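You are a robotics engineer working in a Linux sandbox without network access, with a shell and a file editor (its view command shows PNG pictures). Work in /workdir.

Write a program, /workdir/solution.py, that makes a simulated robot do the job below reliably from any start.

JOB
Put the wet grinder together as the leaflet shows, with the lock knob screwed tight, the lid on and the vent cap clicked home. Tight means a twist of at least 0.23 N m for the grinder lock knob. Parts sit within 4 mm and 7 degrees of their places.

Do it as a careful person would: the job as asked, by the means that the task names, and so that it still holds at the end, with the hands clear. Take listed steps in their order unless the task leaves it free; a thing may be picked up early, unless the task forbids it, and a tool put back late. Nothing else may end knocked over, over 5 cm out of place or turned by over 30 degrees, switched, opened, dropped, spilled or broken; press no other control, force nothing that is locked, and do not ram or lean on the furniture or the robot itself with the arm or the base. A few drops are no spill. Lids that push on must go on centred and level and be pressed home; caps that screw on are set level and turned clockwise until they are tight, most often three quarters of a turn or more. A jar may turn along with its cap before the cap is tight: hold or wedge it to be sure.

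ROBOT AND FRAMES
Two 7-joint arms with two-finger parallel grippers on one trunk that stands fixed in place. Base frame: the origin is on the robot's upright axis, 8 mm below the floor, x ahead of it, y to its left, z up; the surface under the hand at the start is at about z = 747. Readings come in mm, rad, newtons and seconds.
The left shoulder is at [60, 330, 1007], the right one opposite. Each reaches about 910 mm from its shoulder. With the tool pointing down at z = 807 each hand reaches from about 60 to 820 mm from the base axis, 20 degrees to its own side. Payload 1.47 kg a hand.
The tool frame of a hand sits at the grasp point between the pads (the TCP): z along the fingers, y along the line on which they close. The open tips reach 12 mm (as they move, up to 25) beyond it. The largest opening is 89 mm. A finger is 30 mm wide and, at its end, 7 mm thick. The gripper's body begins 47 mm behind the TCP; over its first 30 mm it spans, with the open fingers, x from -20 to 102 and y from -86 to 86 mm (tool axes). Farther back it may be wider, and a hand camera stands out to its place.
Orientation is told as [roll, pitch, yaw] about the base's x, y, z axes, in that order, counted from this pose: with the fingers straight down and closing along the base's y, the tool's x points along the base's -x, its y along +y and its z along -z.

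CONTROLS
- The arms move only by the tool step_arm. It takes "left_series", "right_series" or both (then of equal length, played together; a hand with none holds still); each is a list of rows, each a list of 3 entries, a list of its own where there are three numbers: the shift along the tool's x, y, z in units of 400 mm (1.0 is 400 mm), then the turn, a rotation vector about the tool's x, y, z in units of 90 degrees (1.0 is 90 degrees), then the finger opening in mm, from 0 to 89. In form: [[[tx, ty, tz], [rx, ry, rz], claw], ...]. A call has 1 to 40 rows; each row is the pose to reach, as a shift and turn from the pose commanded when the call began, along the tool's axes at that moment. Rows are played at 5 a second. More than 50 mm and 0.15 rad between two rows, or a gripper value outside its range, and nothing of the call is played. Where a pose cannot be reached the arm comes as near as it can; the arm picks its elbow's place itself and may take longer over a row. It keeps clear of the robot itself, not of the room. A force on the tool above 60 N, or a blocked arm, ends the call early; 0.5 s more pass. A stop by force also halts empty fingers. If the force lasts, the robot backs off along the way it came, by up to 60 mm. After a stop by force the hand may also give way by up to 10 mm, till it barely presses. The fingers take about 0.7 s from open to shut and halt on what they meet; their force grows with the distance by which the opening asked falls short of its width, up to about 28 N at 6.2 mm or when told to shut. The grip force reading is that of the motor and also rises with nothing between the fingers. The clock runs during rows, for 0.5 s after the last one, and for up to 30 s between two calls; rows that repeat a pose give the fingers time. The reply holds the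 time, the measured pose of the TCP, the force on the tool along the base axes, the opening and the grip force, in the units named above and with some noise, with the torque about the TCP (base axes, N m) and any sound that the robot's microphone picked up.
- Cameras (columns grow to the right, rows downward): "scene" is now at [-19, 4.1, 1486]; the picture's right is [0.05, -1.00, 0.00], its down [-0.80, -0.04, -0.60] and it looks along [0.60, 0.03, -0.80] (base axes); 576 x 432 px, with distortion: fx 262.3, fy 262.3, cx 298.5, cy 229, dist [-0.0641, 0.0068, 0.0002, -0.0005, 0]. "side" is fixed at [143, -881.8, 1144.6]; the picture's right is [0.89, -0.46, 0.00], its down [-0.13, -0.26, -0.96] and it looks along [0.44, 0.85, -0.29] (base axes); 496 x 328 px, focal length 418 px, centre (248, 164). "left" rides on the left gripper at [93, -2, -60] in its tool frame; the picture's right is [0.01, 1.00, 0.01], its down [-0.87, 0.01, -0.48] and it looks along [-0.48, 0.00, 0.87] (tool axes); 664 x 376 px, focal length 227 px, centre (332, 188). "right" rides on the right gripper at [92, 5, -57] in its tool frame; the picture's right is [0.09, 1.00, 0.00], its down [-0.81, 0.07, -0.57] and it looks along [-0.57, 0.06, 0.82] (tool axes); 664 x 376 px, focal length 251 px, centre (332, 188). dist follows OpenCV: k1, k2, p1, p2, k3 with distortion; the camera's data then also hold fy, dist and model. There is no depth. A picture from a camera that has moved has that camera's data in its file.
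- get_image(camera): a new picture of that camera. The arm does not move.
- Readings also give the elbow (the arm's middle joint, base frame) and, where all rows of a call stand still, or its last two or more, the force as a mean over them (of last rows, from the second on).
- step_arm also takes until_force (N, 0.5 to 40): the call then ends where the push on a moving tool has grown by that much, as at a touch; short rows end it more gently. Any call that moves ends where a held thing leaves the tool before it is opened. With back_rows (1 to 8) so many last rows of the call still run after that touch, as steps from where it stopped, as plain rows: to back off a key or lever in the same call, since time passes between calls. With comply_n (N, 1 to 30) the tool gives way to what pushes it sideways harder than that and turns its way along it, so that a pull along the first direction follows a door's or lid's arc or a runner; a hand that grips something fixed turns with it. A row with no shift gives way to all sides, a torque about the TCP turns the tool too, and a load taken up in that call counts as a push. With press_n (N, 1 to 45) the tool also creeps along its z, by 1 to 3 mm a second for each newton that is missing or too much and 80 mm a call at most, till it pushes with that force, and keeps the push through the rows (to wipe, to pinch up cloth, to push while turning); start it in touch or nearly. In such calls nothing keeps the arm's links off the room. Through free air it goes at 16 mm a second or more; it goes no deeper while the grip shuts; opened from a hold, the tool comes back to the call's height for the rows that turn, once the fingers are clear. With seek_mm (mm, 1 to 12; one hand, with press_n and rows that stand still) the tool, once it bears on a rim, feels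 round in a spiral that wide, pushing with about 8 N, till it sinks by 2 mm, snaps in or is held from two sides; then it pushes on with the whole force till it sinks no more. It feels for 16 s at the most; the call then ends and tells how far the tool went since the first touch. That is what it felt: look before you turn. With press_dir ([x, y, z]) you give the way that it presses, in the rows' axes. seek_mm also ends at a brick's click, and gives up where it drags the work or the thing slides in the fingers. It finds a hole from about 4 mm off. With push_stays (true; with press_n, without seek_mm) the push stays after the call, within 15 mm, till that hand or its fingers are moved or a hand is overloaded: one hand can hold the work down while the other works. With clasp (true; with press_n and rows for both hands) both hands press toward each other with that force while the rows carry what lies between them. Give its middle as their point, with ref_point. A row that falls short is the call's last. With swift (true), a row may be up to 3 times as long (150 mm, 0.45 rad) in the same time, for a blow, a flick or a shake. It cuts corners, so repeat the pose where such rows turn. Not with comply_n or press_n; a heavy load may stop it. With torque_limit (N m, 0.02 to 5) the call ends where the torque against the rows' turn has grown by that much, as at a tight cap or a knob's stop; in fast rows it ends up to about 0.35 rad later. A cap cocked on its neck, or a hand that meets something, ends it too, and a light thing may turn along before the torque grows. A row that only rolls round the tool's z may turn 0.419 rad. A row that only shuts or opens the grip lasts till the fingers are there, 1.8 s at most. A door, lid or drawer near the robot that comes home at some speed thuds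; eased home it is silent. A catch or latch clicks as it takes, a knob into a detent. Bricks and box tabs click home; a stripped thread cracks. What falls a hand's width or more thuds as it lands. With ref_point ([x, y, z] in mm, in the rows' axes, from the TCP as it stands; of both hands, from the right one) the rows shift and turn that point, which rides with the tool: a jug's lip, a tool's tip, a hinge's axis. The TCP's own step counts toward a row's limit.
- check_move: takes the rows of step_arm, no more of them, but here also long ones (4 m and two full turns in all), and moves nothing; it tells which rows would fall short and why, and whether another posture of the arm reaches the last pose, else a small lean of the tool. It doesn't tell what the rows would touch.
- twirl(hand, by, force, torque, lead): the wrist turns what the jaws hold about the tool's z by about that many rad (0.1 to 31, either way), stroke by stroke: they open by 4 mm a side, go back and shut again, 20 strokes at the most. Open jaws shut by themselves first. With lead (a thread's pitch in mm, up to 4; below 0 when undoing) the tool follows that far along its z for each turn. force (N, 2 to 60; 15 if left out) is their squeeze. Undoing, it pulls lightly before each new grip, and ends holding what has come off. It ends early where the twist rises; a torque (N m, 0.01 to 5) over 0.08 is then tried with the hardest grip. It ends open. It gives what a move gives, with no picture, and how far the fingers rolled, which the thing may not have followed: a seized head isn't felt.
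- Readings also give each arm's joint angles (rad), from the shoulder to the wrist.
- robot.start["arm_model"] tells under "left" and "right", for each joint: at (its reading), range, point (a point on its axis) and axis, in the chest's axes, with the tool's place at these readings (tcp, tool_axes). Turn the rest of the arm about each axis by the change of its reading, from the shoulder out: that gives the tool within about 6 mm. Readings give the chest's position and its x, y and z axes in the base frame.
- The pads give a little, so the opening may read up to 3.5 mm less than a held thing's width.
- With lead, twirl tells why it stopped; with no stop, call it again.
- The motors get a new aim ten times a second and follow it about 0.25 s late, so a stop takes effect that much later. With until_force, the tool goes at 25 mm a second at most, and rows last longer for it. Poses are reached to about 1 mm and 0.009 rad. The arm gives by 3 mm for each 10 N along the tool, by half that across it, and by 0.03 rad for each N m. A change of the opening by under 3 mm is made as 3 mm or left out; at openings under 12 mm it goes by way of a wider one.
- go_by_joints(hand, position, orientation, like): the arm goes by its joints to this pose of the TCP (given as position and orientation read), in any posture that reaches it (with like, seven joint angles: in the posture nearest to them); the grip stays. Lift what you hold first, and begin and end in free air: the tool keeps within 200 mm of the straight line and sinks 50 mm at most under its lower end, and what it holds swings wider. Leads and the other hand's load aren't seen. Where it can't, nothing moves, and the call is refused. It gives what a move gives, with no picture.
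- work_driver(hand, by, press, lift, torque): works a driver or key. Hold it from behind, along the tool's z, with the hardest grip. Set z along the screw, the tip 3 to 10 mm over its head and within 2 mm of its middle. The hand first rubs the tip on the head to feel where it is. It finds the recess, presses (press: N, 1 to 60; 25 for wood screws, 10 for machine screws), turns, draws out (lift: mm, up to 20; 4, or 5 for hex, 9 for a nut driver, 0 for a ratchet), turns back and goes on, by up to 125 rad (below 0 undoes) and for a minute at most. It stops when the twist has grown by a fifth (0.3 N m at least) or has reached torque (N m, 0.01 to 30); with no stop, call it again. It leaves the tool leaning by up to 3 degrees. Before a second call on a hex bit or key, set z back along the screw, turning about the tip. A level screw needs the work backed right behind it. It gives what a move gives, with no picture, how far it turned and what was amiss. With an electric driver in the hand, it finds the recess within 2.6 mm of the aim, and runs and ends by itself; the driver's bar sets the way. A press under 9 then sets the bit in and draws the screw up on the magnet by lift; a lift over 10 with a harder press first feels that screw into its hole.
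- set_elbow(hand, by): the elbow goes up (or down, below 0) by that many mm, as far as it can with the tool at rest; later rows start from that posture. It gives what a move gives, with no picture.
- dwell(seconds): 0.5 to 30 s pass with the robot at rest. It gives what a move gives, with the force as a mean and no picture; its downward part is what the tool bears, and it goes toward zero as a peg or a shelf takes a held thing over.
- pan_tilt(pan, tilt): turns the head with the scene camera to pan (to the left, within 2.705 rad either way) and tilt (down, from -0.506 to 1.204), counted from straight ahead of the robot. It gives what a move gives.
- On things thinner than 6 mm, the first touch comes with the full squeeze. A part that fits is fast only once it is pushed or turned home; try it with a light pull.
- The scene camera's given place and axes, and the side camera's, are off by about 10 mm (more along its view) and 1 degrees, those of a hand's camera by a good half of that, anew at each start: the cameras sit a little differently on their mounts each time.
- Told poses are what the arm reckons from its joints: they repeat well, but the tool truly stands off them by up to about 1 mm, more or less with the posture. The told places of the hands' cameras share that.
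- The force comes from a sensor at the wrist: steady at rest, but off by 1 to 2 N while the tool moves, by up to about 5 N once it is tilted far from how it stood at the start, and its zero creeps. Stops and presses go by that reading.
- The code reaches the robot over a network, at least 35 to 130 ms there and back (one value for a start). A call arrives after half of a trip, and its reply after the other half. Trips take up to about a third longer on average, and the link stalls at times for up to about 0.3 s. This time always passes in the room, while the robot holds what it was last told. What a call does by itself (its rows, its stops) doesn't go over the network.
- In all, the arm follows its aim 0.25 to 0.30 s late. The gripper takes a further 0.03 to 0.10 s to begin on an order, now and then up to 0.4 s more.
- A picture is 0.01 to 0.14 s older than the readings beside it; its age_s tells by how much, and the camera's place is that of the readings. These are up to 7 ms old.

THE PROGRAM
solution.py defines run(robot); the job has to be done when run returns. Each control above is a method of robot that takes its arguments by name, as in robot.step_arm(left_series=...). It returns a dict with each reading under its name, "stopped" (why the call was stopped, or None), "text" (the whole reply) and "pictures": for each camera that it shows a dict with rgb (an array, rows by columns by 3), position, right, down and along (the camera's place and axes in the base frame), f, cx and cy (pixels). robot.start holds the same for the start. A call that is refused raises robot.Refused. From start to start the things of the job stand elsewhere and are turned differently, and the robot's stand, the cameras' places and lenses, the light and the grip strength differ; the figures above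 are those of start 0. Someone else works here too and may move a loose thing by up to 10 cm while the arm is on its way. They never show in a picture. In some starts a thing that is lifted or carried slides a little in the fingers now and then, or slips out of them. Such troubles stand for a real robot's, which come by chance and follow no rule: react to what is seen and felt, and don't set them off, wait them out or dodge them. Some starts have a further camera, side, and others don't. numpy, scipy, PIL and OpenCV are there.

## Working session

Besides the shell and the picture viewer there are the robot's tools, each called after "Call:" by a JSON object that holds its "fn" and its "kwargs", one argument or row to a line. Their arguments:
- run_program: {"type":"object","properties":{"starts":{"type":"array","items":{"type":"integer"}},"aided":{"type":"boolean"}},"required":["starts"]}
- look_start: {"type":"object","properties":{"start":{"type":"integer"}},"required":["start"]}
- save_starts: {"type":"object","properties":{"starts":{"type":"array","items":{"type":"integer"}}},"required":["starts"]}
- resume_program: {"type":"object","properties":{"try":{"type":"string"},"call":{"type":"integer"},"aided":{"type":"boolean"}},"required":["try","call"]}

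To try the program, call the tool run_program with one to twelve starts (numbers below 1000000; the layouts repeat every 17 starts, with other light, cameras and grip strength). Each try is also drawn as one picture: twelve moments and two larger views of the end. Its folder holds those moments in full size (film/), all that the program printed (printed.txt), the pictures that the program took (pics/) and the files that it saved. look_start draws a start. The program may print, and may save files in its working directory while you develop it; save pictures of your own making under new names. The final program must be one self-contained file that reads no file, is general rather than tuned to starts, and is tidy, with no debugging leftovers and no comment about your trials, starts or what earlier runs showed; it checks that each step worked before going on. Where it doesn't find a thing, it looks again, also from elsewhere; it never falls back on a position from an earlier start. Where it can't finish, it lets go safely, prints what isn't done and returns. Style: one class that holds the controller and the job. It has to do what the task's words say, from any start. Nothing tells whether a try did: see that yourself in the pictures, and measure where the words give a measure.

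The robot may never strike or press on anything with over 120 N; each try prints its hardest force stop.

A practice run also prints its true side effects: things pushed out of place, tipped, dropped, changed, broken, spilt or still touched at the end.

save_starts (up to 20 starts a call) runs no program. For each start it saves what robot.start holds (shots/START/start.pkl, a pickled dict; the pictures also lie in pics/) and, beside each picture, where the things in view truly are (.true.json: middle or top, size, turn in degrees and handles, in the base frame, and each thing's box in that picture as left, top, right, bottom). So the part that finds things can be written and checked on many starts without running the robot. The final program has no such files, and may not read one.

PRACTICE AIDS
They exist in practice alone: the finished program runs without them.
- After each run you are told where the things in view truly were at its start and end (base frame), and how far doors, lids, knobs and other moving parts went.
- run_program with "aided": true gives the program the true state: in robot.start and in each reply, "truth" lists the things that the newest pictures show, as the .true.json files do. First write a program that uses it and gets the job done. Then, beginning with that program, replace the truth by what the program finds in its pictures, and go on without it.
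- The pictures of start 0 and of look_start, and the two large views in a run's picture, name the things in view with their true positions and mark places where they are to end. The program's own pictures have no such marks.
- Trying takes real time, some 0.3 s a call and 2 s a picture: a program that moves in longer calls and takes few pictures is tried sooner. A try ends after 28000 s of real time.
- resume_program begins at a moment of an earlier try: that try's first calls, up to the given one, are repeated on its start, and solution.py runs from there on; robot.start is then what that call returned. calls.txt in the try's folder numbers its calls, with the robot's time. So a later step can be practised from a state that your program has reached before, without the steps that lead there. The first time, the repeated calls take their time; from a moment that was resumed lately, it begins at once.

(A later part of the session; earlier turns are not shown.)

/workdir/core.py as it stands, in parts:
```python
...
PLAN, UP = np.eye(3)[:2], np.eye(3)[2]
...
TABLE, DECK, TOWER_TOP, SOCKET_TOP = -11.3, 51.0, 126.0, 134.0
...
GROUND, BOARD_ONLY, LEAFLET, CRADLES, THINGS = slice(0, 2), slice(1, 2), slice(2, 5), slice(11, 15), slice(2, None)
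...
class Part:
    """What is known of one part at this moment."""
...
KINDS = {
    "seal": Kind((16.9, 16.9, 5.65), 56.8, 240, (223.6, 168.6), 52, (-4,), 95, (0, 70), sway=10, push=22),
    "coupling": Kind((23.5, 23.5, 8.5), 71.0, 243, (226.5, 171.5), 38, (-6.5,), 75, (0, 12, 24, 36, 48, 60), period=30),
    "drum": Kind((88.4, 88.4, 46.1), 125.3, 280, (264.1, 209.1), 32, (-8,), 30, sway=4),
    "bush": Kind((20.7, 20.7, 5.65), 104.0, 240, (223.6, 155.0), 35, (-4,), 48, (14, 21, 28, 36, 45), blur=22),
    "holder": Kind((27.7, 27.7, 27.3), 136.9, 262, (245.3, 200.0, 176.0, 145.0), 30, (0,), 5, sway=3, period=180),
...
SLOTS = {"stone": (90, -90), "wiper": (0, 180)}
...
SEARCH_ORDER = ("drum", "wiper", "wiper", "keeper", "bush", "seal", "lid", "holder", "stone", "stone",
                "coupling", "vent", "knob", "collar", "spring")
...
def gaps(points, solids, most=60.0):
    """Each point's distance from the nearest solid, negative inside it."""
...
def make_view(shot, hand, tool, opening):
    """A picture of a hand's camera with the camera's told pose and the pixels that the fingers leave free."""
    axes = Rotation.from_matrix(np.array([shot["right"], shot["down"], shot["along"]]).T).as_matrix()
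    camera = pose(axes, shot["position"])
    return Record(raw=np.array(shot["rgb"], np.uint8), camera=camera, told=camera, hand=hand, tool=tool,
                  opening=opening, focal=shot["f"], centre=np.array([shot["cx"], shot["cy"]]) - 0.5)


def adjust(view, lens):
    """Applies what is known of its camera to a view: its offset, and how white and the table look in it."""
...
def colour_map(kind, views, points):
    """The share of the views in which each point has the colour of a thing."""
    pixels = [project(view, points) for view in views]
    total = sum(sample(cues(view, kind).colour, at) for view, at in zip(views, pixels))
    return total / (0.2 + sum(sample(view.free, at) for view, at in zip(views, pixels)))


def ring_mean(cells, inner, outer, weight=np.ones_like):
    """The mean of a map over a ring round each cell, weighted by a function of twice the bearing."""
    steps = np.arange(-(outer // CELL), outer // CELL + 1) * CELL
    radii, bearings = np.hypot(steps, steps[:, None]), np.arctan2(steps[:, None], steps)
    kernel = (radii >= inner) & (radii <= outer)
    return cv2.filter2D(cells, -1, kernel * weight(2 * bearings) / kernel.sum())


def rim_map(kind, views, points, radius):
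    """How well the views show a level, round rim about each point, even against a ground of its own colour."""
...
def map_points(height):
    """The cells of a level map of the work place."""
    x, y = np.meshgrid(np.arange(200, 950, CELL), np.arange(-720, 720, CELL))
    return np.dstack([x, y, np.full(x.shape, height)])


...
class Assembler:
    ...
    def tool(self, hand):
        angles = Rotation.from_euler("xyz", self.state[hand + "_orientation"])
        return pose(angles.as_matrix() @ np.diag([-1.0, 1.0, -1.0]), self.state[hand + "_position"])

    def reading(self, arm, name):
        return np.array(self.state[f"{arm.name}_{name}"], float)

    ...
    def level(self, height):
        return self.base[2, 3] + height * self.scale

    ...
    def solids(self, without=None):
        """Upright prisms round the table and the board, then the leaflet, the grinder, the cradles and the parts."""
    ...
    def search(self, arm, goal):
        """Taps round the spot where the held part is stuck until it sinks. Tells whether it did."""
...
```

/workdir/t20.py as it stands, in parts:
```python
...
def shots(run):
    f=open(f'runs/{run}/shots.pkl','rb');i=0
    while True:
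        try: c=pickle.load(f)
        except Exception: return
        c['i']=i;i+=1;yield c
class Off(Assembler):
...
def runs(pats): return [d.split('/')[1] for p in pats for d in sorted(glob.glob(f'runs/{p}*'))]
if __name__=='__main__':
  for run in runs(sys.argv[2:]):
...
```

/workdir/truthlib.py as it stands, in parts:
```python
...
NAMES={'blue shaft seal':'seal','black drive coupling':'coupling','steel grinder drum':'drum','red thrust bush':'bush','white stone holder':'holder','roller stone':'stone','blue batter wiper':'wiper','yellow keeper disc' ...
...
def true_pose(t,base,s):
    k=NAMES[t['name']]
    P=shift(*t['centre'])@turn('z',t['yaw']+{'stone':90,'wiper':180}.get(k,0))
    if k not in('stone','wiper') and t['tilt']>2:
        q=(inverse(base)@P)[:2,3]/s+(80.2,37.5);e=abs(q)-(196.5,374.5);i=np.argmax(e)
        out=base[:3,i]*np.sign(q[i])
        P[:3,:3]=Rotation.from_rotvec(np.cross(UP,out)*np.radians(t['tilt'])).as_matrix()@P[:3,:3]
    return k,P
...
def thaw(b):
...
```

Call:
{"fn": "run_program", "kwargs": {
  "starts": [506,503,533,507,543,544,515,557,521,117,52,119],
  "aided": true
}}

```text
start 506: the program ran to its end; ended at 93 s after 44 calls; force stops 0; side effects: none; picture: runs/045_start506/film.png
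truly, at the start (base frame, mm): blue shaft seal middle [380.0, 314.0, 762.0], turned 87.0 degrees; black drive coupling middle [466.0, 263.0, 765.0], turned 68.0 degrees; steel grinder drum middle [611.0, 318.0, 802.0], turned -26.0 degrees; red thrust bush middle [360.0, 95.0, 751.0], turned 55.0 degrees; white stone holder middle [429.0, 414.0, 772.0], turned 178.0 degrees; roller stone middle [495.0, 128.0, 787.0], turned 3.0 degrees; blue batter wiper middle [533.0, -55.0, 787.0], turned -164.0 degrees; roller stone middle [507.0, 57.0, 787.0], turned -171.0 degrees; blue batter wiper middle [538.0, -87.0, 787.0], turned -172.0 degrees; yellow keeper disc middle [545.0, -142.0, 762.0], turned -88.0 degrees; pressure spring middle [443.0, -108.0, 767.0], turned -17.0 degrees; brass spring collar middle [444.0, -316.0, 758.0], turned 10.0 degrees; clear grinder lid middle [728.0, -236.0, 778.0], turned 173.0 degrees; grinder lock knob middle [605.0, -246.0, 768.0], turned -104.0 degrees; white vent cap middle [511.0, -395.0, 753.0], turned -175.0 degrees; wet grinder base middle [670.0, 31.0, 864.0], turned -81.0 degrees
truly, at the end (base frame, mm): blue shaft seal middle [380.0, 314.0, 762.0], turned 87.0 degrees; black drive coupling middle [466.0, 263.0, 765.0], turned 68.0 degrees; steel grinder drum middle [611.0, 318.0, 802.0], turned -26.0 degrees; red thrust bush middle [360.0, 95.0, 751.0], turned 55.0 degrees; white stone holder middle [429.0, 414.0, 772.0], turned 178.0 degrees; roller stone middle [495.0, 128.0, 787.0], turned 3.0 degrees; blue batter wiper middle [533.0, -55.0, 787.0], turned -164.0 degrees; roller stone middle [507.0, 57.0, 787.0], turned -171.0 degrees; blue batter wiper middle [538.0, -87.0, 787.0], turned -172.0 degrees; yellow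 keeper disc middle [545.0, -142.0, 762.0], turned -88.0 degrees; pressure spring middle [443.0, -108.0, 767.0], turned -17.0 degrees; brass spring collar middle [444.0, -316.0, 758.0], turned 10.0 degrees; clear grinder lid middle [728.0, -236.0, 778.0], turned 173.0 degrees; grinder lock knob middle [605.0, -246.0, 768.0], turned -104.0 degrees; white vent cap middle [511.0, -395.0, 753.0], turned -175.0 degrees
The grinder is put together.

start 503: the program ran to its end; ended at 91 s after 44 calls; force stops 0; side effects: none; picture: runs/045_start503/film.png
truly, at the start (base frame, mm): blue shaft seal middle [302.0, 205.0, 762.0], turned -155.0 degrees; black drive coupling middle [368.0, -168.0, 765.0], turned -25.0 degrees; steel grinder drum middle [571.0, 429.0, 804.0], turned 91.0 degrees; red thrust bush middle [320.0, 284.0, 762.0], turned -28.0 degrees; white stone holder middle [427.0, 360.0, 785.0], turned -83.0 degrees; roller stone middle [415.0, 229.0, 788.0], turned 3.0 degrees; blue batter wiper middle [431.0, 39.0, 790.0], turned -177.0 degrees; roller stone middle [418.0, 134.0, 789.0], turned 7.0 degrees; blue batter wiper middle [436.0, 2.0, 789.0], turned -178.0 degrees; yellow keeper disc middle [463.0, -108.0, 761.0], turned -167.0 degrees; pressure spring middle [435.0, -258.0, 767.0], turned 164.0 degrees; brass spring collar middle [376.0, -88.0, 761.0], turned -15.0 degrees; clear grinder lid middle [625.0, -256.0, 779.0], turned -149.0 degrees; grinder lock knob middle [553.0, -131.0, 769.0], turned 133.0 degrees; white vent cap middle [375.0, 449.0, 764.0], turned 54.0 degrees; wet grinder base middle [589.0, 87.0, 871.0], turned -87.0 degrees
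truly, at the end (base frame, mm): blue shaft seal middle [302.0, 205.0, 762.0], turned -155.0 degrees; black drive coupling middle [368.0, -168.0, 765.0], turned -25.0 degrees; steel grinder drum middle [571.0, 429.0, 804.0], turned 91.0 degrees; red thrust bush middle [320.0, 284.0, 762.0], turned -28.0 degrees; white stone holder middle [427.0, 360.0, 785.0], turned -83.0 degrees; roller stone middle [415.0, 229.0, 788.0], turned 3.0 degrees; blue batter wiper middle [431.0, 39.0, 790.0], turned -177.0 degrees; roller stone middle [418.0, 134.0, 789.0], turned 7.0 degrees; blue batter wiper middle [436.0, 2.0, 789.0], turned -178.0 degrees; yellow keeper disc middle [463.0, -108.0, 761.0], turned -167.0 degrees; pressure spring middle [435.0, -258.0, 767.0], turned 164.0 degrees; brass spring collar middle [376.0, -88.0, 761.0], turned -15.0 degrees; clear grinder lid middle [625.0, -256.0, 779.0], turned -149.0 degrees; grinder lock knob middle [553.0, -131.0, 769.0], turned 133.0 degrees; white vent cap middle [375.0, 449.0, 764.0], turned 54.0 degrees; green checked napkin middle [598.0, -508.0, 762.0], its own corners [[708.0, -527.0, 745.0], [683.0, -428.0, 745.0], [507.0, -503.0, 745.0], [621.0, -622.0, 747.0]], 29% lying open
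The grinder is put together.

start 533: the program ran to its end; ended at 94 s after 44 calls; force stops 0; side effects: none; picture: runs/045_start533/film.png
truly, at the start (base frame, mm): blue shaft seal middle [360.0, 137.0, 751.0], turned 170.0 degrees; black drive coupling middle [419.0, 357.0, 753.0], turned -43.0 degrees; steel grinder drum middle [584.0, 317.0, 791.0], turned -107.0 degrees; red thrust bush middle [327.0, -83.0, 745.0], turned -170.0 degrees; white stone holder middle [444.0, 188.0, 772.0], turned 106.0 degrees; roller stone middle [438.0, 108.0, 776.0], turned 5.0 degrees; blue batter wiper middle [466.0, -34.0, 776.0], turned -175.0 degrees; roller stone middle [449.0, 35.0, 776.0], turned -172.0 degrees; blue batter wiper middle [475.0, -83.0, 776.0], turned -171.0 degrees; yellow keeper disc middle [529.0, -408.0, 739.0], turned 173.0 degrees; pressure spring middle [550.0, -224.0, 755.0], turned 101.0 degrees; brass spring collar middle [558.0, -307.0, 750.0], turned -65.0 degrees; clear grinder lid middle [672.0, -263.0, 767.0], turned -176.0 degrees; grinder lock knob middle [512.0, -297.0, 757.0], turned 104.0 degrees; white vent cap middle [407.0, -325.0, 752.0], turned 144.0 degrees; green work board middle [534.0, 3.0, 746.0], turned -82.0 degrees
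truly, at the end (base frame, mm): blue shaft seal middle [360.0, 137.0, 751.0], turned 170.0 degrees; black drive coupling middle [419.0, 357.0, 753.0], turned -43.0 degrees; steel grinder drum middle [584.0, 317.0, 791.0], turned -107.0 degrees; red thrust bush middle [327.0, -83.0, 745.0], turned -170.0 degrees; white stone holder middle [444.0, 188.0, 772.0], turned 106.0 degrees; roller stone middle [438.0, 108.0, 776.0], turned 5.0 degrees; blue batter wiper middle [466.0, -34.0, 776.0], turned -175.0 degrees; roller stone middle [449.0, 35.0, 776.0], turned -172.0 degrees; blue batter wiper middle [475.0, -83.0, 776.0], turned -171.0 degrees; yellow keeper disc middle [529.0, -408.0, 739.0], turned 173.0 degrees; pressure spring middle [550.0, -224.0, 755.0], turned 101.0 degrees; brass spring collar middle [558.0, -307.0, 750.0], turned -65.0 degrees; clear grinder lid middle [672.0, -263.0, 767.0], turned -176.0 degrees; grinder lock knob middle [512.0, -297.0, 757.0], turned 104.0 degrees; white vent cap middle [407.0, -325.0, 752.0], turned 144.0 degrees
The grinder is put together.

start 507: the program ran to its end; ended at 97 s after 44 calls; force stops 0; side effects: none; picture: runs/045_start507/film.png
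truly, at the start (base frame, mm): blue shaft seal middle [294.0, 254.0, 766.0], turned 0.0 degrees; black drive coupling middle [396.0, 449.0, 764.0], turned -27.0 degrees; steel grinder drum middle [571.0, 365.0, 809.0], turned -147.0 degrees; red thrust bush middle [406.0, 370.0, 766.0], turned -6.0 degrees; white stone holder middle [315.0, 141.0, 789.0], turned 63.0 degrees; roller stone middle [415.0, 187.0, 793.0], turned 8.0 degrees; blue batter wiper middle [426.0, 16.0, 793.0], turned -164.0 degrees; roller stone middle [425.0, 87.0, 793.0], turned -175.0 degrees; blue batter wiper middle [425.0, -73.0, 793.0], turned -175.0 degrees; yellow keeper disc middle [456.0, -207.0, 766.0], turned 157.0 degrees; pressure spring middle [474.0, -308.0, 771.0], turned -59.0 degrees; brass spring collar middle [437.0, -390.0, 754.0], turned 150.0 degrees; clear grinder lid middle [625.0, -246.0, 783.0], turned -60.0 degrees; grinder lock knob middle [357.0, -278.0, 773.0], turned 104.0 degrees; white vent cap middle [382.0, -190.0, 768.0], turned 131.0 degrees; wet grinder base middle [595.0, 46.0, 875.0], turned -85.0 degrees
truly, at the end (base frame, mm): blue shaft seal middle [294.0, 254.0, 766.0], turned 0.0 degrees; black drive coupling middle [396.0, 449.0, 764.0], turned -27.0 degrees; steel grinder drum middle [571.0, 365.0, 809.0], turned -147.0 degrees; red thrust bush middle [406.0, 370.0, 766.0], turned -6.0 degrees; white stone holder middle [315.0, 141.0, 789.0], turned 63.0 degrees; roller stone middle [415.0, 187.0, 793.0], turned 8.0 degrees; blue batter wiper middle [426.0, 16.0, 793.0], turned -164.0 degrees; roller stone middle [425.0, 87.0, 793.0], turned -175.0 degrees; blue batter wiper middle [425.0, -73.0, 793.0], turned -175.0 degrees; yellow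 keeper disc middle [456.0, -207.0, 766.0], turned 157.0 degrees; pressure spring middle [474.0, -308.0, 771.0], turned -59.0 degrees; brass spring collar middle [437.0, -390.0, 754.0], turned 150.0 degrees; clear grinder lid middle [625.0, -246.0, 783.0], turned -60.0 degrees; grinder lock knob middle [357.0, -278.0, 773.0], turned 104.0 degrees; white vent cap middle [382.0, -190.0, 768.0], turned 131.0 degrees; green checked napkin middle [628.0, -547.0, 767.0], its own corners [[739.0, -562.0, 749.0], [710.0, -465.0, 749.0], [537.0, -547.0, 749.0], [656.0, -661.0, 752.0]], 29% lying open
The grinder is put together.

start 543: the program ran to its end; ended at 92 s after 44 calls; force stops 0; side effects: none; picture: runs/045_start543/film.png
truly, at the start (base frame, mm): blue shaft seal middle [549.0, 237.0, 758.0], turned -29.0 degrees; black drive coupling middle [385.0, 394.0, 757.0], turned 163.0 degrees; steel grinder drum middle [669.0, 294.0, 799.0], turned 45.0 degrees; red thrust bush middle [406.0, 279.0, 758.0], turned -42.0 degrees; white stone holder middle [576.0, 475.0, 768.0], turned 90.0 degrees; roller stone middle [498.0, 189.0, 784.0], turned -3.0 degrees; blue batter wiper middle [484.0, -4.0, 784.0], turned 179.0 degrees; roller stone middle [490.0, 105.0, 784.0], turned 175.0 degrees; blue batter wiper middle [484.0, -36.0, 785.0], turned 175.0 degrees; yellow keeper disc middle [492.0, -112.0, 757.0], turned -155.0 degrees; pressure spring middle [609.0, -145.0, 763.0], turned -102.0 degrees; brass spring collar middle [373.0, -186.0, 757.0], turned -26.0 degrees; clear grinder lid middle [608.0, -316.0, 774.0], turned -38.0 degrees; grinder lock knob middle [451.0, -188.0, 764.0], turned 83.0 degrees; white vent cap middle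 [410.0, -282.0, 760.0], turned 154.0 degrees; green work board middle [567.0, 53.0, 753.0], turned -95.0 degrees
truly, at the end (base frame, mm): blue shaft seal middle [549.0, 237.0, 758.0], turned -29.0 degrees; black drive coupling middle [385.0, 394.0, 757.0], turned 163.0 degrees; steel grinder drum middle [669.0, 294.0, 799.0], turned 45.0 degrees; red thrust bush middle [406.0, 279.0, 758.0], turned -42.0 degrees; white stone holder middle [576.0, 475.0, 768.0], turned 90.0 degrees; roller stone middle [498.0, 189.0, 784.0], turned -3.0 degrees; blue batter wiper middle [484.0, -4.0, 784.0], turned 179.0 degrees; roller stone middle [490.0, 105.0, 784.0], turned 175.0 degrees; blue batter wiper middle [484.0, -36.0, 785.0], turned 175.0 degrees; yellow keeper disc middle [492.0, -112.0, 757.0], turned -155.0 degrees; pressure spring middle [609.0, -145.0, 763.0], turned -102.0 degrees; brass spring collar middle [373.0, -186.0, 757.0], turned -26.0 degrees; clear grinder lid middle [608.0, -316.0, 774.0], turned -38.0 degrees; grinder lock knob middle [451.0, -188.0, 764.0], turned 83.0 degrees; white vent cap middle [410.0, -282.0, 760.0], turned 154.0 degrees; green checked napkin middle [573.0, -554.0, 759.0], its own corners [[680.0, -589.0, 741.0], [669.0, -488.0, 741.0], [484.0, -537.0, 741.0], [580.0, -671.0, 744.0]], 29% lying open
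The grinder is put together.

start 544: the program ran to its end; ended at 91 s after 44 calls; force stops 0; side effects: none; picture: runs/045_start544/film.png
truly, at the start (base frame, mm): blue shaft seal middle [533.0, 343.0, 764.0], turned 130.0 degrees; black drive coupling middle [377.0, 147.0, 764.0], turned -71.0 degrees; steel grinder drum middle [698.0, 341.0, 805.0], turned 119.0 degrees; red thrust bush middle [440.0, 281.0, 764.0], turned 101.0 degrees; white stone holder middle [529.0, 211.0, 786.0], turned 165.0 degrees; roller stone middle [503.0, 106.0, 790.0], turned -1.0 degrees; blue batter wiper middle [508.0, -55.0, 790.0], turned -178.0 degrees; roller stone middle [501.0, 16.0, 790.0], turned 179.0 degrees; blue batter wiper middle [505.0, -122.0, 791.0], turned 179.0 degrees; yellow keeper disc middle [422.0, -343.0, 764.0], turned -62.0 degrees; pressure spring middle [470.0, -336.0, 769.0], turned -67.0 degrees; brass spring collar middle [535.0, -434.0, 753.0], turned -107.0 degrees; clear grinder lid middle [663.0, -310.0, 780.0], turned 108.0 degrees; grinder lock knob middle [368.0, -166.0, 761.0], turned -20.0 degrees; white vent cap middle [437.0, -273.0, 766.0], turned 66.0 degrees; green work board middle [579.0, -30.0, 760.0], turned -91.0 degrees
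truly, at the end (base frame, mm): blue shaft seal middle [533.0, 343.0, 764.0], turned 130.0 degrees; black drive coupling middle [377.0, 147.0, 764.0], turned -71.0 degrees; steel grinder drum middle [698.0, 341.0, 805.0], turned 119.0 degrees; red thrust bush middle [440.0, 281.0, 764.0], turned 101.0 degrees; white stone holder middle [529.0, 211.0, 786.0], turned 165.0 degrees; roller stone middle [503.0, 106.0, 790.0], turned -1.0 degrees; blue batter wiper middle [508.0, -55.0, 790.0], turned -178.0 degrees; roller stone middle [501.0, 16.0, 790.0], turned 179.0 degrees; blue batter wiper middle [505.0, -122.0, 791.0], turned 179.0 degrees; yellow keeper disc middle [422.0, -343.0, 764.0], turned -62.0 degrees; pressure spring middle [470.0, -336.0, 769.0], turned -67.0 degrees; brass spring collar middle [535.0, -434.0, 753.0], turned -107.0 degrees; clear grinder lid middle [663.0, -310.0, 780.0], turned 108.0 degrees; grinder lock knob middle [368.0, -166.0, 761.0], turned -20.0 degrees; white vent cap middle [437.0, -273.0, 766.0], turned 66.0 degrees
The grinder is put together.

start 515: the program ran to its end; ended at 90 s after 44 calls; force stops 0; side effects: none; picture: runs/045_start515/film.png
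truly, at the start (base frame, mm): blue shaft seal middle [368.0, 141.0, 758.0], turned 58.0 degrees; black drive coupling middle [472.0, 307.0, 766.0], turned -7.0 degrees; steel grinder drum middle [679.0, 235.0, 804.0], turned -94.0 degrees; red thrust bush middle [481.0, 219.0, 764.0], turned 94.0 degrees; white stone holder middle [508.0, 152.0, 785.0], turned 14.0 degrees; roller stone middle [515.0, 77.0, 789.0], turned 10.0 degrees; blue batter wiper middle [554.0, -122.0, 790.0], turned -166.0 degrees; roller stone middle [533.0, -20.0, 789.0], turned -169.0 degrees; blue batter wiper middle [561.0, -149.0, 790.0], turned -170.0 degrees; yellow keeper disc middle [600.0, -243.0, 763.0], turned 62.0 degrees; pressure spring middle [522.0, -277.0, 768.0], turned 48.0 degrees; brass spring collar middle [523.0, -404.0, 763.0], turned 164.0 degrees; clear grinder lid middle [749.0, -342.0, 780.0], turned 66.0 degrees; grinder lock knob middle [578.0, -350.0, 770.0], turned -150.0 degrees; white vent cap middle [636.0, -455.0, 754.0], turned -39.0 degrees
truly, at the end (base frame, mm): blue shaft seal middle [368.0, 141.0, 758.0], turned 58.0 degrees; black drive coupling middle [472.0, 307.0, 766.0], turned -7.0 degrees; steel grinder drum middle [679.0, 235.0, 804.0], turned -94.0 degrees; red thrust bush middle [481.0, 219.0, 764.0], turned 94.0 degrees; white stone holder middle [508.0, 152.0, 785.0], turned 14.0 degrees; roller stone middle [515.0, 77.0, 789.0], turned 10.0 degrees; blue batter wiper middle [554.0, -122.0, 790.0], turned -166.0 degrees; roller stone middle [533.0, -20.0, 789.0], turned -169.0 degrees; blue batter wiper middle [561.0, -149.0, 790.0], turned -170.0 degrees; yellow keeper disc middle [600.0, -243.0, 763.0], turned 62.0 degrees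; pressure spring middle [522.0, -277.0, 768.0], turned 48.0 degrees; brass spring collar middle [523.0, -404.0, 763.0], turned 164.0 degrees; clear grinder lid middle [749.0, -342.0, 780.0], turned 66.0 degrees; grinder lock knob middle [578.0, -350.0, 770.0], turned -150.0 degrees; white vent cap middle [636.0, -455.0, 754.0], turned -39.0 degrees
The grinder is put together.

start 557: the program ran to its end; ended at 92 s after 44 calls; force stops 0; side effects: none; picture: runs/045_start557/film.png
truly, at the start (base frame, mm): blue shaft seal middle [380.0, 314.0, 762.0], turned 87.0 degrees; black drive coupling middle [466.0, 263.0, 765.0], turned 68.0 degrees; steel grinder drum middle [611.0, 318.0, 802.0], turned -26.0 degrees; red thrust bush middle [360.0, 95.0, 751.0], turned 55.0 degrees; white stone holder middle [429.0, 414.0, 772.0], turned 178.0 degrees; roller stone middle [495.0, 128.0, 787.0], turned 3.0 degrees; blue batter wiper middle [533.0, -55.0, 787.0], turned -164.0 degrees; roller stone middle [507.0, 57.0, 787.0], turned -171.0 degrees; blue batter wiper middle [538.0, -87.0, 787.0], turned -172.0 degrees; yellow keeper disc middle [545.0, -142.0, 762.0], turned -88.0 degrees; pressure spring middle [443.0, -108.0, 767.0], turned -17.0 degrees; brass spring collar middle [444.0, -316.0, 758.0], turned 10.0 degrees; clear grinder lid middle [728.0, -236.0, 778.0], turned 173.0 degrees; grinder lock knob middle [605.0, -246.0, 768.0], turned -104.0 degrees; white vent cap middle [511.0, -395.0, 753.0], turned -175.0 degrees; green work board middle [591.0, 27.0, 757.0], turned -81.0 degrees
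truly, at the end (base frame, mm): blue shaft seal middle [380.0, 314.0, 762.0], turned 87.0 degrees; black drive coupling middle [466.0, 263.0, 765.0], turned 68.0 degrees; steel grinder drum middle [611.0, 318.0, 802.0], turned -26.0 degrees; red thrust bush middle [360.0, 95.0, 751.0], turned 55.0 degrees; white stone holder middle [429.0, 414.0, 772.0], turned 178.0 degrees; roller stone middle [495.0, 128.0, 787.0], turned 3.0 degrees; blue batter wiper middle [533.0, -55.0, 787.0], turned -164.0 degrees; roller stone middle [507.0, 57.0, 787.0], turned -171.0 degrees; blue batter wiper middle [538.0, -87.0, 787.0], turned -172.0 degrees; yellow keeper disc middle [545.0, -142.0, 762.0], turned -88.0 degrees; pressure spring middle [443.0, -108.0, 767.0], turned -17.0 degrees; brass spring collar middle [444.0, -316.0, 758.0], turned 10.0 degrees; clear grinder lid middle [728.0, -236.0, 778.0], turned 173.0 degrees; grinder lock knob middle [605.0, -246.0, 768.0], turned -104.0 degrees; white vent cap middle [511.0, -395.0, 753.0], turned -175.0 degrees
The grinder is put together.

start 521: the program ran to its end; ended at 90 s after 44 calls; force stops 0; side effects: none; picture: runs/045_start521/film.png
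truly, at the start (base frame, mm): blue shaft seal middle [395.0, 284.0, 752.0], turned 13.0 degrees; black drive coupling middle [384.0, 158.0, 755.0], turned 57.0 degrees; steel grinder drum middle [631.0, 385.0, 793.0], turned 174.0 degrees; red thrust bush middle [353.0, 75.0, 752.0], turned -115.0 degrees; white stone holder middle [474.0, 289.0, 774.0], turned -128.0 degrees; roller stone middle [462.0, 161.0, 777.0], turned 2.0 degrees; blue batter wiper middle [471.0, -2.0, 778.0], turned 179.0 degrees; roller stone middle [466.0, 60.0, 778.0], turned -173.0 degrees; blue batter wiper middle [477.0, -69.0, 779.0], turned -178.0 degrees; yellow keeper disc middle [352.0, -278.0, 749.0], turned 21.0 degrees; pressure spring middle [469.0, -153.0, 757.0], turned -87.0 degrees; brass spring collar middle [415.0, -155.0, 752.0], turned -109.0 degrees; clear grinder lid middle [670.0, -310.0, 768.0], turned -43.0 degrees; grinder lock knob middle [493.0, -185.0, 759.0], turned 103.0 degrees; white vent cap middle [433.0, -345.0, 754.0], turned -3.0 degrees; green work board middle [547.0, 28.0, 747.0], turned -88.0 degrees
truly, at the end (base frame, mm): blue shaft seal middle [395.0, 284.0, 752.0], turned 13.0 degrees; black drive coupling middle [384.0, 158.0, 755.0], turned 57.0 degrees; steel grinder drum middle [631.0, 385.0, 793.0], turned 174.0 degrees; red thrust bush middle [353.0, 75.0, 752.0], turned -115.0 degrees; white stone holder middle [474.0, 289.0, 774.0], turned -128.0 degrees; roller stone middle [462.0, 161.0, 777.0], turned 2.0 degrees; blue batter wiper middle [471.0, -2.0, 778.0], turned 179.0 degrees; roller stone middle [466.0, 60.0, 778.0], turned -173.0 degrees; blue batter wiper middle [477.0, -69.0, 779.0], turned -178.0 degrees; yellow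 keeper disc middle [352.0, -278.0, 749.0], turned 21.0 degrees; pressure spring middle [469.0, -153.0, 757.0], turned -87.0 degrees; brass spring collar middle [415.0, -155.0, 752.0], turned -109.0 degrees; clear grinder lid middle [670.0, -310.0, 768.0], turned -43.0 degrees; grinder lock knob middle [493.0, -185.0, 759.0], turned 103.0 degrees; white vent cap middle [433.0, -345.0, 754.0], turned -3.0 degrees
The grinder is put together.

start 117: the program ran to its end; ended at 91 s after 44 calls; force stops 0; side effects: none; picture: runs/045_start117/film.png
truly, at the start (base frame, mm): blue shaft seal middle [521.0, 341.0, 750.0], turned 158.0 degrees; black drive coupling middle [511.0, 200.0, 752.0], turned 130.0 degrees; steel grinder drum middle [772.0, 288.0, 790.0], turned 80.0 degrees; red thrust bush middle [453.0, 145.0, 750.0], turned -162.0 degrees; white stone holder middle [447.0, 62.0, 771.0], turned 152.0 degrees; roller stone middle [561.0, 112.0, 775.0], turned -7.0 degrees; blue batter wiper middle [539.0, -83.0, 776.0], turned 180.0 degrees; roller stone middle [549.0, 22.0, 775.0], turned 173.0 degrees; blue batter wiper middle [538.0, -143.0, 776.0], turned 159.0 degrees; yellow keeper disc middle [409.0, -323.0, 749.0], turned -6.0 degrees; pressure spring middle [686.0, -248.0, 754.0], turned 11.0 degrees; brass spring collar middle [639.0, -221.0, 749.0], turned 89.0 degrees; clear grinder lid middle [653.0, -410.0, 766.0], turned -108.0 degrees; grinder lock knob middle [491.0, -287.0, 756.0], turned -162.0 degrees; white vent cap middle [486.0, -195.0, 751.0], turned -79.0 degrees; wet grinder base middle [702.0, -52.0, 854.0], turned -97.0 degrees
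truly, at the end (base frame, mm): blue shaft seal middle [521.0, 341.0, 750.0], turned 158.0 degrees; black drive coupling middle [511.0, 200.0, 752.0], turned 130.0 degrees; steel grinder drum middle [772.0, 288.0, 790.0], turned 80.0 degrees; red thrust bush middle [453.0, 145.0, 750.0], turned -162.0 degrees; white stone holder middle [447.0, 62.0, 771.0], turned 152.0 degrees; roller stone middle [561.0, 112.0, 775.0], turned -7.0 degrees; blue batter wiper middle [539.0, -83.0, 776.0], turned 180.0 degrees; roller stone middle [549.0, 22.0, 775.0], turned 173.0 degrees; blue batter wiper middle [538.0, -143.0, 776.0], turned 159.0 degrees; yellow keeper disc middle [409.0, -323.0, 749.0], turned -6.0 degrees; pressure spring middle [686.0, -248.0, 754.0], turned 11.0 degrees; brass spring collar middle [639.0, -221.0, 749.0], turned 89.0 degrees; clear grinder lid middle [653.0, -410.0, 766.0], turned -108.0 degrees; grinder lock knob middle [491.0, -287.0, 756.0], turned -162.0 degrees; white vent cap middle [486.0, -195.0, 751.0], turned -79.0 degrees
The grinder is put together.

start 52: the program ran to its end; ended at 93 s after 44 calls; force stops 0; side effects: none; picture: runs/045_start52/film.png
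truly, at the start (base frame, mm): blue shaft seal middle [458.0, 40.0, 754.0], turned 105.0 degrees; black drive coupling middle [633.0, 196.0, 760.0], turned 118.0 degrees; steel grinder drum middle [807.0, 283.0, 799.0], turned 121.0 degrees; red thrust bush middle [542.0, 338.0, 757.0], turned 169.0 degrees; white stone holder middle [513.0, 245.0, 779.0], turned -131.0 degrees; roller stone middle [592.0, 102.0, 783.0], turned -4.0 degrees; blue batter wiper middle [592.0, -118.0, 784.0], turned 165.0 degrees; roller stone middle [586.0, -3.0, 783.0], turned 177.0 degrees; blue batter wiper middle [582.0, -159.0, 784.0], turned 176.0 degrees; yellow keeper disc middle [600.0, -222.0, 756.0], turned -156.0 degrees; pressure spring middle [582.0, -434.0, 762.0], turned -139.0 degrees; brass spring collar middle [476.0, -337.0, 756.0], turned 133.0 degrees; clear grinder lid middle [733.0, -356.0, 774.0], turned -99.0 degrees; grinder lock knob middle [521.0, -457.0, 756.0], turned -2.0 degrees; white vent cap middle [574.0, -320.0, 759.0], turned -143.0 degrees; green work board middle [666.0, -54.0, 752.0], turned -93.0 degrees
truly, at the end (base frame, mm): blue shaft seal middle [458.0, 40.0, 754.0], turned 105.0 degrees; black drive coupling middle [633.0, 196.0, 760.0], turned 118.0 degrees; steel grinder drum middle [807.0, 283.0, 799.0], turned 121.0 degrees; red thrust bush middle [542.0, 338.0, 757.0], turned 169.0 degrees; white stone holder middle [513.0, 245.0, 779.0], turned -131.0 degrees; roller stone middle [592.0, 102.0, 783.0], turned -4.0 degrees; blue batter wiper middle [592.0, -118.0, 784.0], turned 165.0 degrees; roller stone middle [586.0, -3.0, 783.0], turned 177.0 degrees; blue batter wiper middle [582.0, -159.0, 784.0], turned 176.0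 degrees; yellow keeper disc middle [600.0, -222.0, 756.0], turned -156.0 degrees; pressure spring middle [582.0, -434.0, 762.0], turned -139.0 degrees; brass spring collar middle [476.0, -337.0, 756.0], turned 133.0 degrees; clear grinder lid middle [733.0, -356.0, 774.0], turned -99.0 degrees; grinder lock knob middle [521.0, -457.0, 756.0], turned -2.0 degrees; white vent cap middle [574.0, -320.0, 759.0], turned -143.0 degrees
The grinder is put together.

start 119: the program ran to its end; ended at 92 s after 44 calls; force stops 0; side effects: none; picture: runs/045_start119/film.png
truly, at the start (base frame, mm): blue shaft seal middle [533.0, 343.0, 764.0], turned 130.0 degrees; black drive coupling middle [377.0, 147.0, 764.0], turned -71.0 degrees; steel grinder drum middle [698.0, 341.0, 805.0], turned 119.0 degrees; red thrust bush middle [440.0, 281.0, 764.0], turned 101.0 degrees; white stone holder middle [529.0, 211.0, 786.0], turned 165.0 degrees; roller stone middle [503.0, 106.0, 790.0], turned -1.0 degrees; blue batter wiper middle [508.0, -55.0, 790.0], turned -178.0 degrees; roller stone middle [501.0, 16.0, 790.0], turned 179.0 degrees; blue batter wiper middle [505.0, -122.0, 791.0], turned 179.0 degrees; yellow keeper disc middle [422.0, -343.0, 764.0], turned -62.0 degrees; pressure spring middle [470.0, -336.0, 769.0], turned -67.0 degrees; brass spring collar middle [535.0, -434.0, 753.0], turned -107.0 degrees; clear grinder lid middle [663.0, -310.0, 780.0], turned 108.0 degrees; grinder lock knob middle [358.0, -165.0, 763.0], turned -27.0 degrees; white vent cap middle [437.0, -273.0, 766.0], turned 66.0 degrees; green work board middle [579.0, -30.0, 760.0], turned -91.0 degrees
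truly, at the end (base frame, mm): blue shaft seal middle [533.0, 343.0, 764.0], turned 130.0 degrees; black drive coupling middle [377.0, 147.0, 764.0], turned -71.0 degrees; steel grinder drum middle [698.0, 341.0, 805.0], turned 119.0 degrees; red thrust bush middle [440.0, 281.0, 764.0], turned 101.0 degrees; white stone holder middle [529.0, 211.0, 786.0], turned 165.0 degrees; roller stone middle [503.0, 106.0, 790.0], turned -1.0 degrees; blue batter wiper middle [508.0, -55.0, 790.0], turned -178.0 degrees; roller stone middle [501.0, 16.0, 790.0], turned 179.0 degrees; blue batter wiper middle [505.0, -122.0, 791.0], turned 179.0 degrees; yellow keeper disc middle [422.0, -343.0, 764.0], turned -62.0 degrees; pressure spring middle [470.0, -336.0, 769.0], turned -67.0 degrees; brass spring collar middle [535.0, -434.0, 753.0], turned -107.0 degrees; clear grinder lid middle [663.0, -310.0, 780.0], turned 108.0 degrees; grinder lock knob middle [358.0, -165.0, 763.0], turned -27.0 degrees; white vent cap middle [437.0, -273.0, 766.0], turned 66.0 degrees
The grinder is put together.
```

```bash
cd /workdir
for d in runs/045_*; do grep -E "^## .* find " $d/log.txt | sed -E 's/  +/ /g; s/\[ /[/g; s/ \]/]/g' | python -c "
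import sys,re
for l in sys.stdin:
    m=re.search(r'err \[(.*?)\]',l)
    if not m or max(abs(float(x)) for x in m.group(1).split())>3.5 or ('knob' in l and int(l.split()[-1])>4) : print('$d'[14:],l[15:130].strip())"; done
cat > t63.py <<'E'
# colour vs rim maps at the true places, over surveys.  t63.py prefixes
from t20 import *
import core
def survey(run):
    C=[]
    for c in shots(run):
        if c['tag'] not in('survey',) and len(C)>=12: break
        C.append(c)
        if len(C)==12: break
    cache=f'runs/{run}/survey2.pkl'
    A=Off(R);A.state.update(C[0]['state'])
    def mk(c):
        A.state.update(c['state']);arm=A.arms[c['cam']]
        return adjust(make_view(c,arm.name,A.tool(arm.name),float(A.reading(arm,'opening'))),arm.lens)
    if not os.path.exists(cache):
        it=iter(C);A.picture=lambda arm:mk(next(it));A.swing=A.travel=A.viewpoint=A.grip=lambda *a:None;A.find=lambda *a,**k:None
        A.survey();open(cache,'wb').write(pickle.dumps((A.base,A.scale,[],A.arms)));del A.find
    A.base,A.scale,A.parts,A.arms=thaw(open(cache,'rb').read())
    T={(t['name'],round(t['centre'][1]/15) if NAMES.get(t['name']) in SLOTS else 0):t for c in C for t in c['truth'] or [] if 'centre' in t}
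    return A,[mk(c) for c in C],list(T.values())
import os
if __name__=='__main__':
  for run in runs(sys.argv[1:]):
    A,V,T=survey(run);o=[]
    for k in ('collar','keeper','bush','lid','seal','knob','spring','vent','coupling'):
        t=next(t for t in T if NAMES.get(t['name'])==k);A.parts=[]
        for q in SEARCH_ORDER[:SEARCH_ORDER.index(k)]:
            for u in T:
                if NAMES.get(u['name'])==q: A.parts.append(Part(q,0,true_pose(u,A.base,A.scale)[1]))
        half=np.array(KINDS[k].half)*A.scale;r=25.5*A.scale if k=='lid' else half[0];S=A.solids()
        p=map_points(A.base[2,3]+1.8*half[2]);p[...,2]+=TABLE*(gaps(map_points(A.level(-5)),S[BOARD_ONLY])>0)
        free=gaps(p-5*UP,S[THINGS])>0;col=colour_map(k,V,p)*free
        con=ring_mean(col,0,r+1)-1.3*ring_mean(col,r+4,1.5*r+8);rim=rim_map(k,V,p,r)*free
        d=np.linalg.norm(p[...,:2]-t['centre'][:2],axis=2)
        o.append(f"{k[:3]} {con[d<8].max()*100:.0f}/{con[d>r+12].max()*100:.0f} {rim[d<8].max()*100:.0f}/{rim[d>r+12].max()*100:.0f}")
    print(run[9:],' | '.join(o),flush=True)
E
(OMP_NUM_THREADS=1 python t63.py 045_start1 045_start50 045_start51 > /tmp/a.txt 2>&1 & OMP_NUM_THREADS=1 python t63.py 045_start5[2-9] > /tmp/b.txt 2>&1; wait); tail -n 8 /tmp/a.txt /tmp/b.txt
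```

```text
117 w0.34 next[(0.28, 0.12)] collar 0.15 [136.6 145.7 2.1] t 39.6 err [224.7 345. -2.7] tilt 0
119 w0.54 next[(0.32, 0.12)] knob 0.24 [-300. -177. 2.] t 10.9 err [-0.8 -0.3 -1.2] tilt 50
506 w0.44 next[(0.44, 0.09)] collar 0.09 [-164.1 -675. -6.1] t 0.0 err [165.5 -287.1 -5.8] tilt 41
52 w0.67 next[(0.42, 0.18)] knob 0.36 [-194.8 -432.7 3.3] t 49.6 err [0.1 -1.6 -1.7] tilt 47
533 w0.56 next[(0.38, 0.08)] bush 0.54 [-297.2 -93.9 -5.6] t 0.0 err [-0.3 -1.3 -5.] tilt 17
544 w0.67 next[] knob 0.37 [-289. -178.1 2.7] t 12.2 err [-0.2 -0.1 2.1] tilt 10
==> /tmp/a.txt <==
117 col 25/38 32/28 | kee 87/26 78/19 | bus 65/20 72/18 | lid 15/23 50/15 | sea 73/3 85/11 | kno 70/54 44/30 | spr 35/36 24/46 | ven 91/29 82/23 | cou 82/38 45/29
119 col 72/7 58/12 | kee 84/9 77/17 | bus 64/29 76/16 | lid 28/20 57/15 | sea 61/4 64/13 | kno 54/36 26/18 | spr 69/46 32/31 | ven 89/46 82/21 | cou 78/46 40/33
503 col 73/40 74/24 | kee 90/10 84/19 | bus 67/26 90/21 | lid 35/26 60/19 | sea 76/3 65/17 | kno 46/33 34/21 | spr 69/48 31/39 | ven 86/32 80/23 | cou 83/41 50/33
506 col 33/44 28/24 | kee 68/7 70/17 | bus 63/15 76/18 | lid 36/15 66/12 | sea 74/5 72/14 | kno 63/48 44/27 | spr 69/43 37/37 | ven 81/38 74/27 | cou 84/37 37/34
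507 col 45/40 64/20 | kee 92/8 85/19 | bus 64/19 84/17 | lid 23/15 65/19 | sea 74/1 75/10 | kno 73/27 39/20 | spr 66/52 31/34 | ven 91/37 82/27 | cou 77/41 39/28
515 col 76/4 70/11 | kee 79/9 78/17 | bus 48/8 73/16 | lid 32/17 58/10 | sea 71/2 62/16 | kno 68/50 44/32 | spr 63/43 27/33 | ven 82/35 80/34 | cou 72/37 29/30

==> /tmp/b.txt <==
52 col 78/31 72/17 | kee 81/14 74/17 | bus 52/20 67/16 | lid 33/26 65/19 | sea 73/2 67/18 | kno 67/34 37/21 | spr 52/42 31/37 | ven 91/34 82/28 | cou 76/51 43/29
521 col 70/22 71/16 | kee 78/10 55/15 | bus 60/24 75/19 | lid 31/18 60/14 | sea 76/7 78/17 | kno 71/44 41/29 | spr 68/38 38/36 | ven 79/34 66/24 | cou 82/40 35/32
533 col 65/35 76/27 | kee 41/36 77/22 | bus 56/38 58/19 | lid 29/40 61/17 | sea 69/2 77/17 | kno 71/58 42/30 | spr 72/50 36/45 | ven 89/47 82/37 | cou 77/38 35/34
543 col 63/5 83/11 | kee 90/16 87/17 | bus 60/31 78/24 | lid 28/22 54/23 | sea 73/2 79/20 | kno 64/44 44/23 | spr 43/36 23/38 | ven 88/40 77/28 | cou 76/37 31/26
544 col 74/10 67/11 | kee 87/8 81/17 | bus 62/18 80/17 | lid 27/13 73/18 | sea 60/2 64/13 | kno 67/20 39/20 | spr 67/46 32/35 | ven 87/30 84/28 | cou 74/38 34/36
557 col 61/6 31/12 | kee 74/3 69/20 | bus 66/10 81/19 | lid 32/11 63/13 | sea 75/4 76/10 | kno 64/40 40/34 | spr 65/45 34/38 | ven 79/36 87/26 | cou 76/38 37/34
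```

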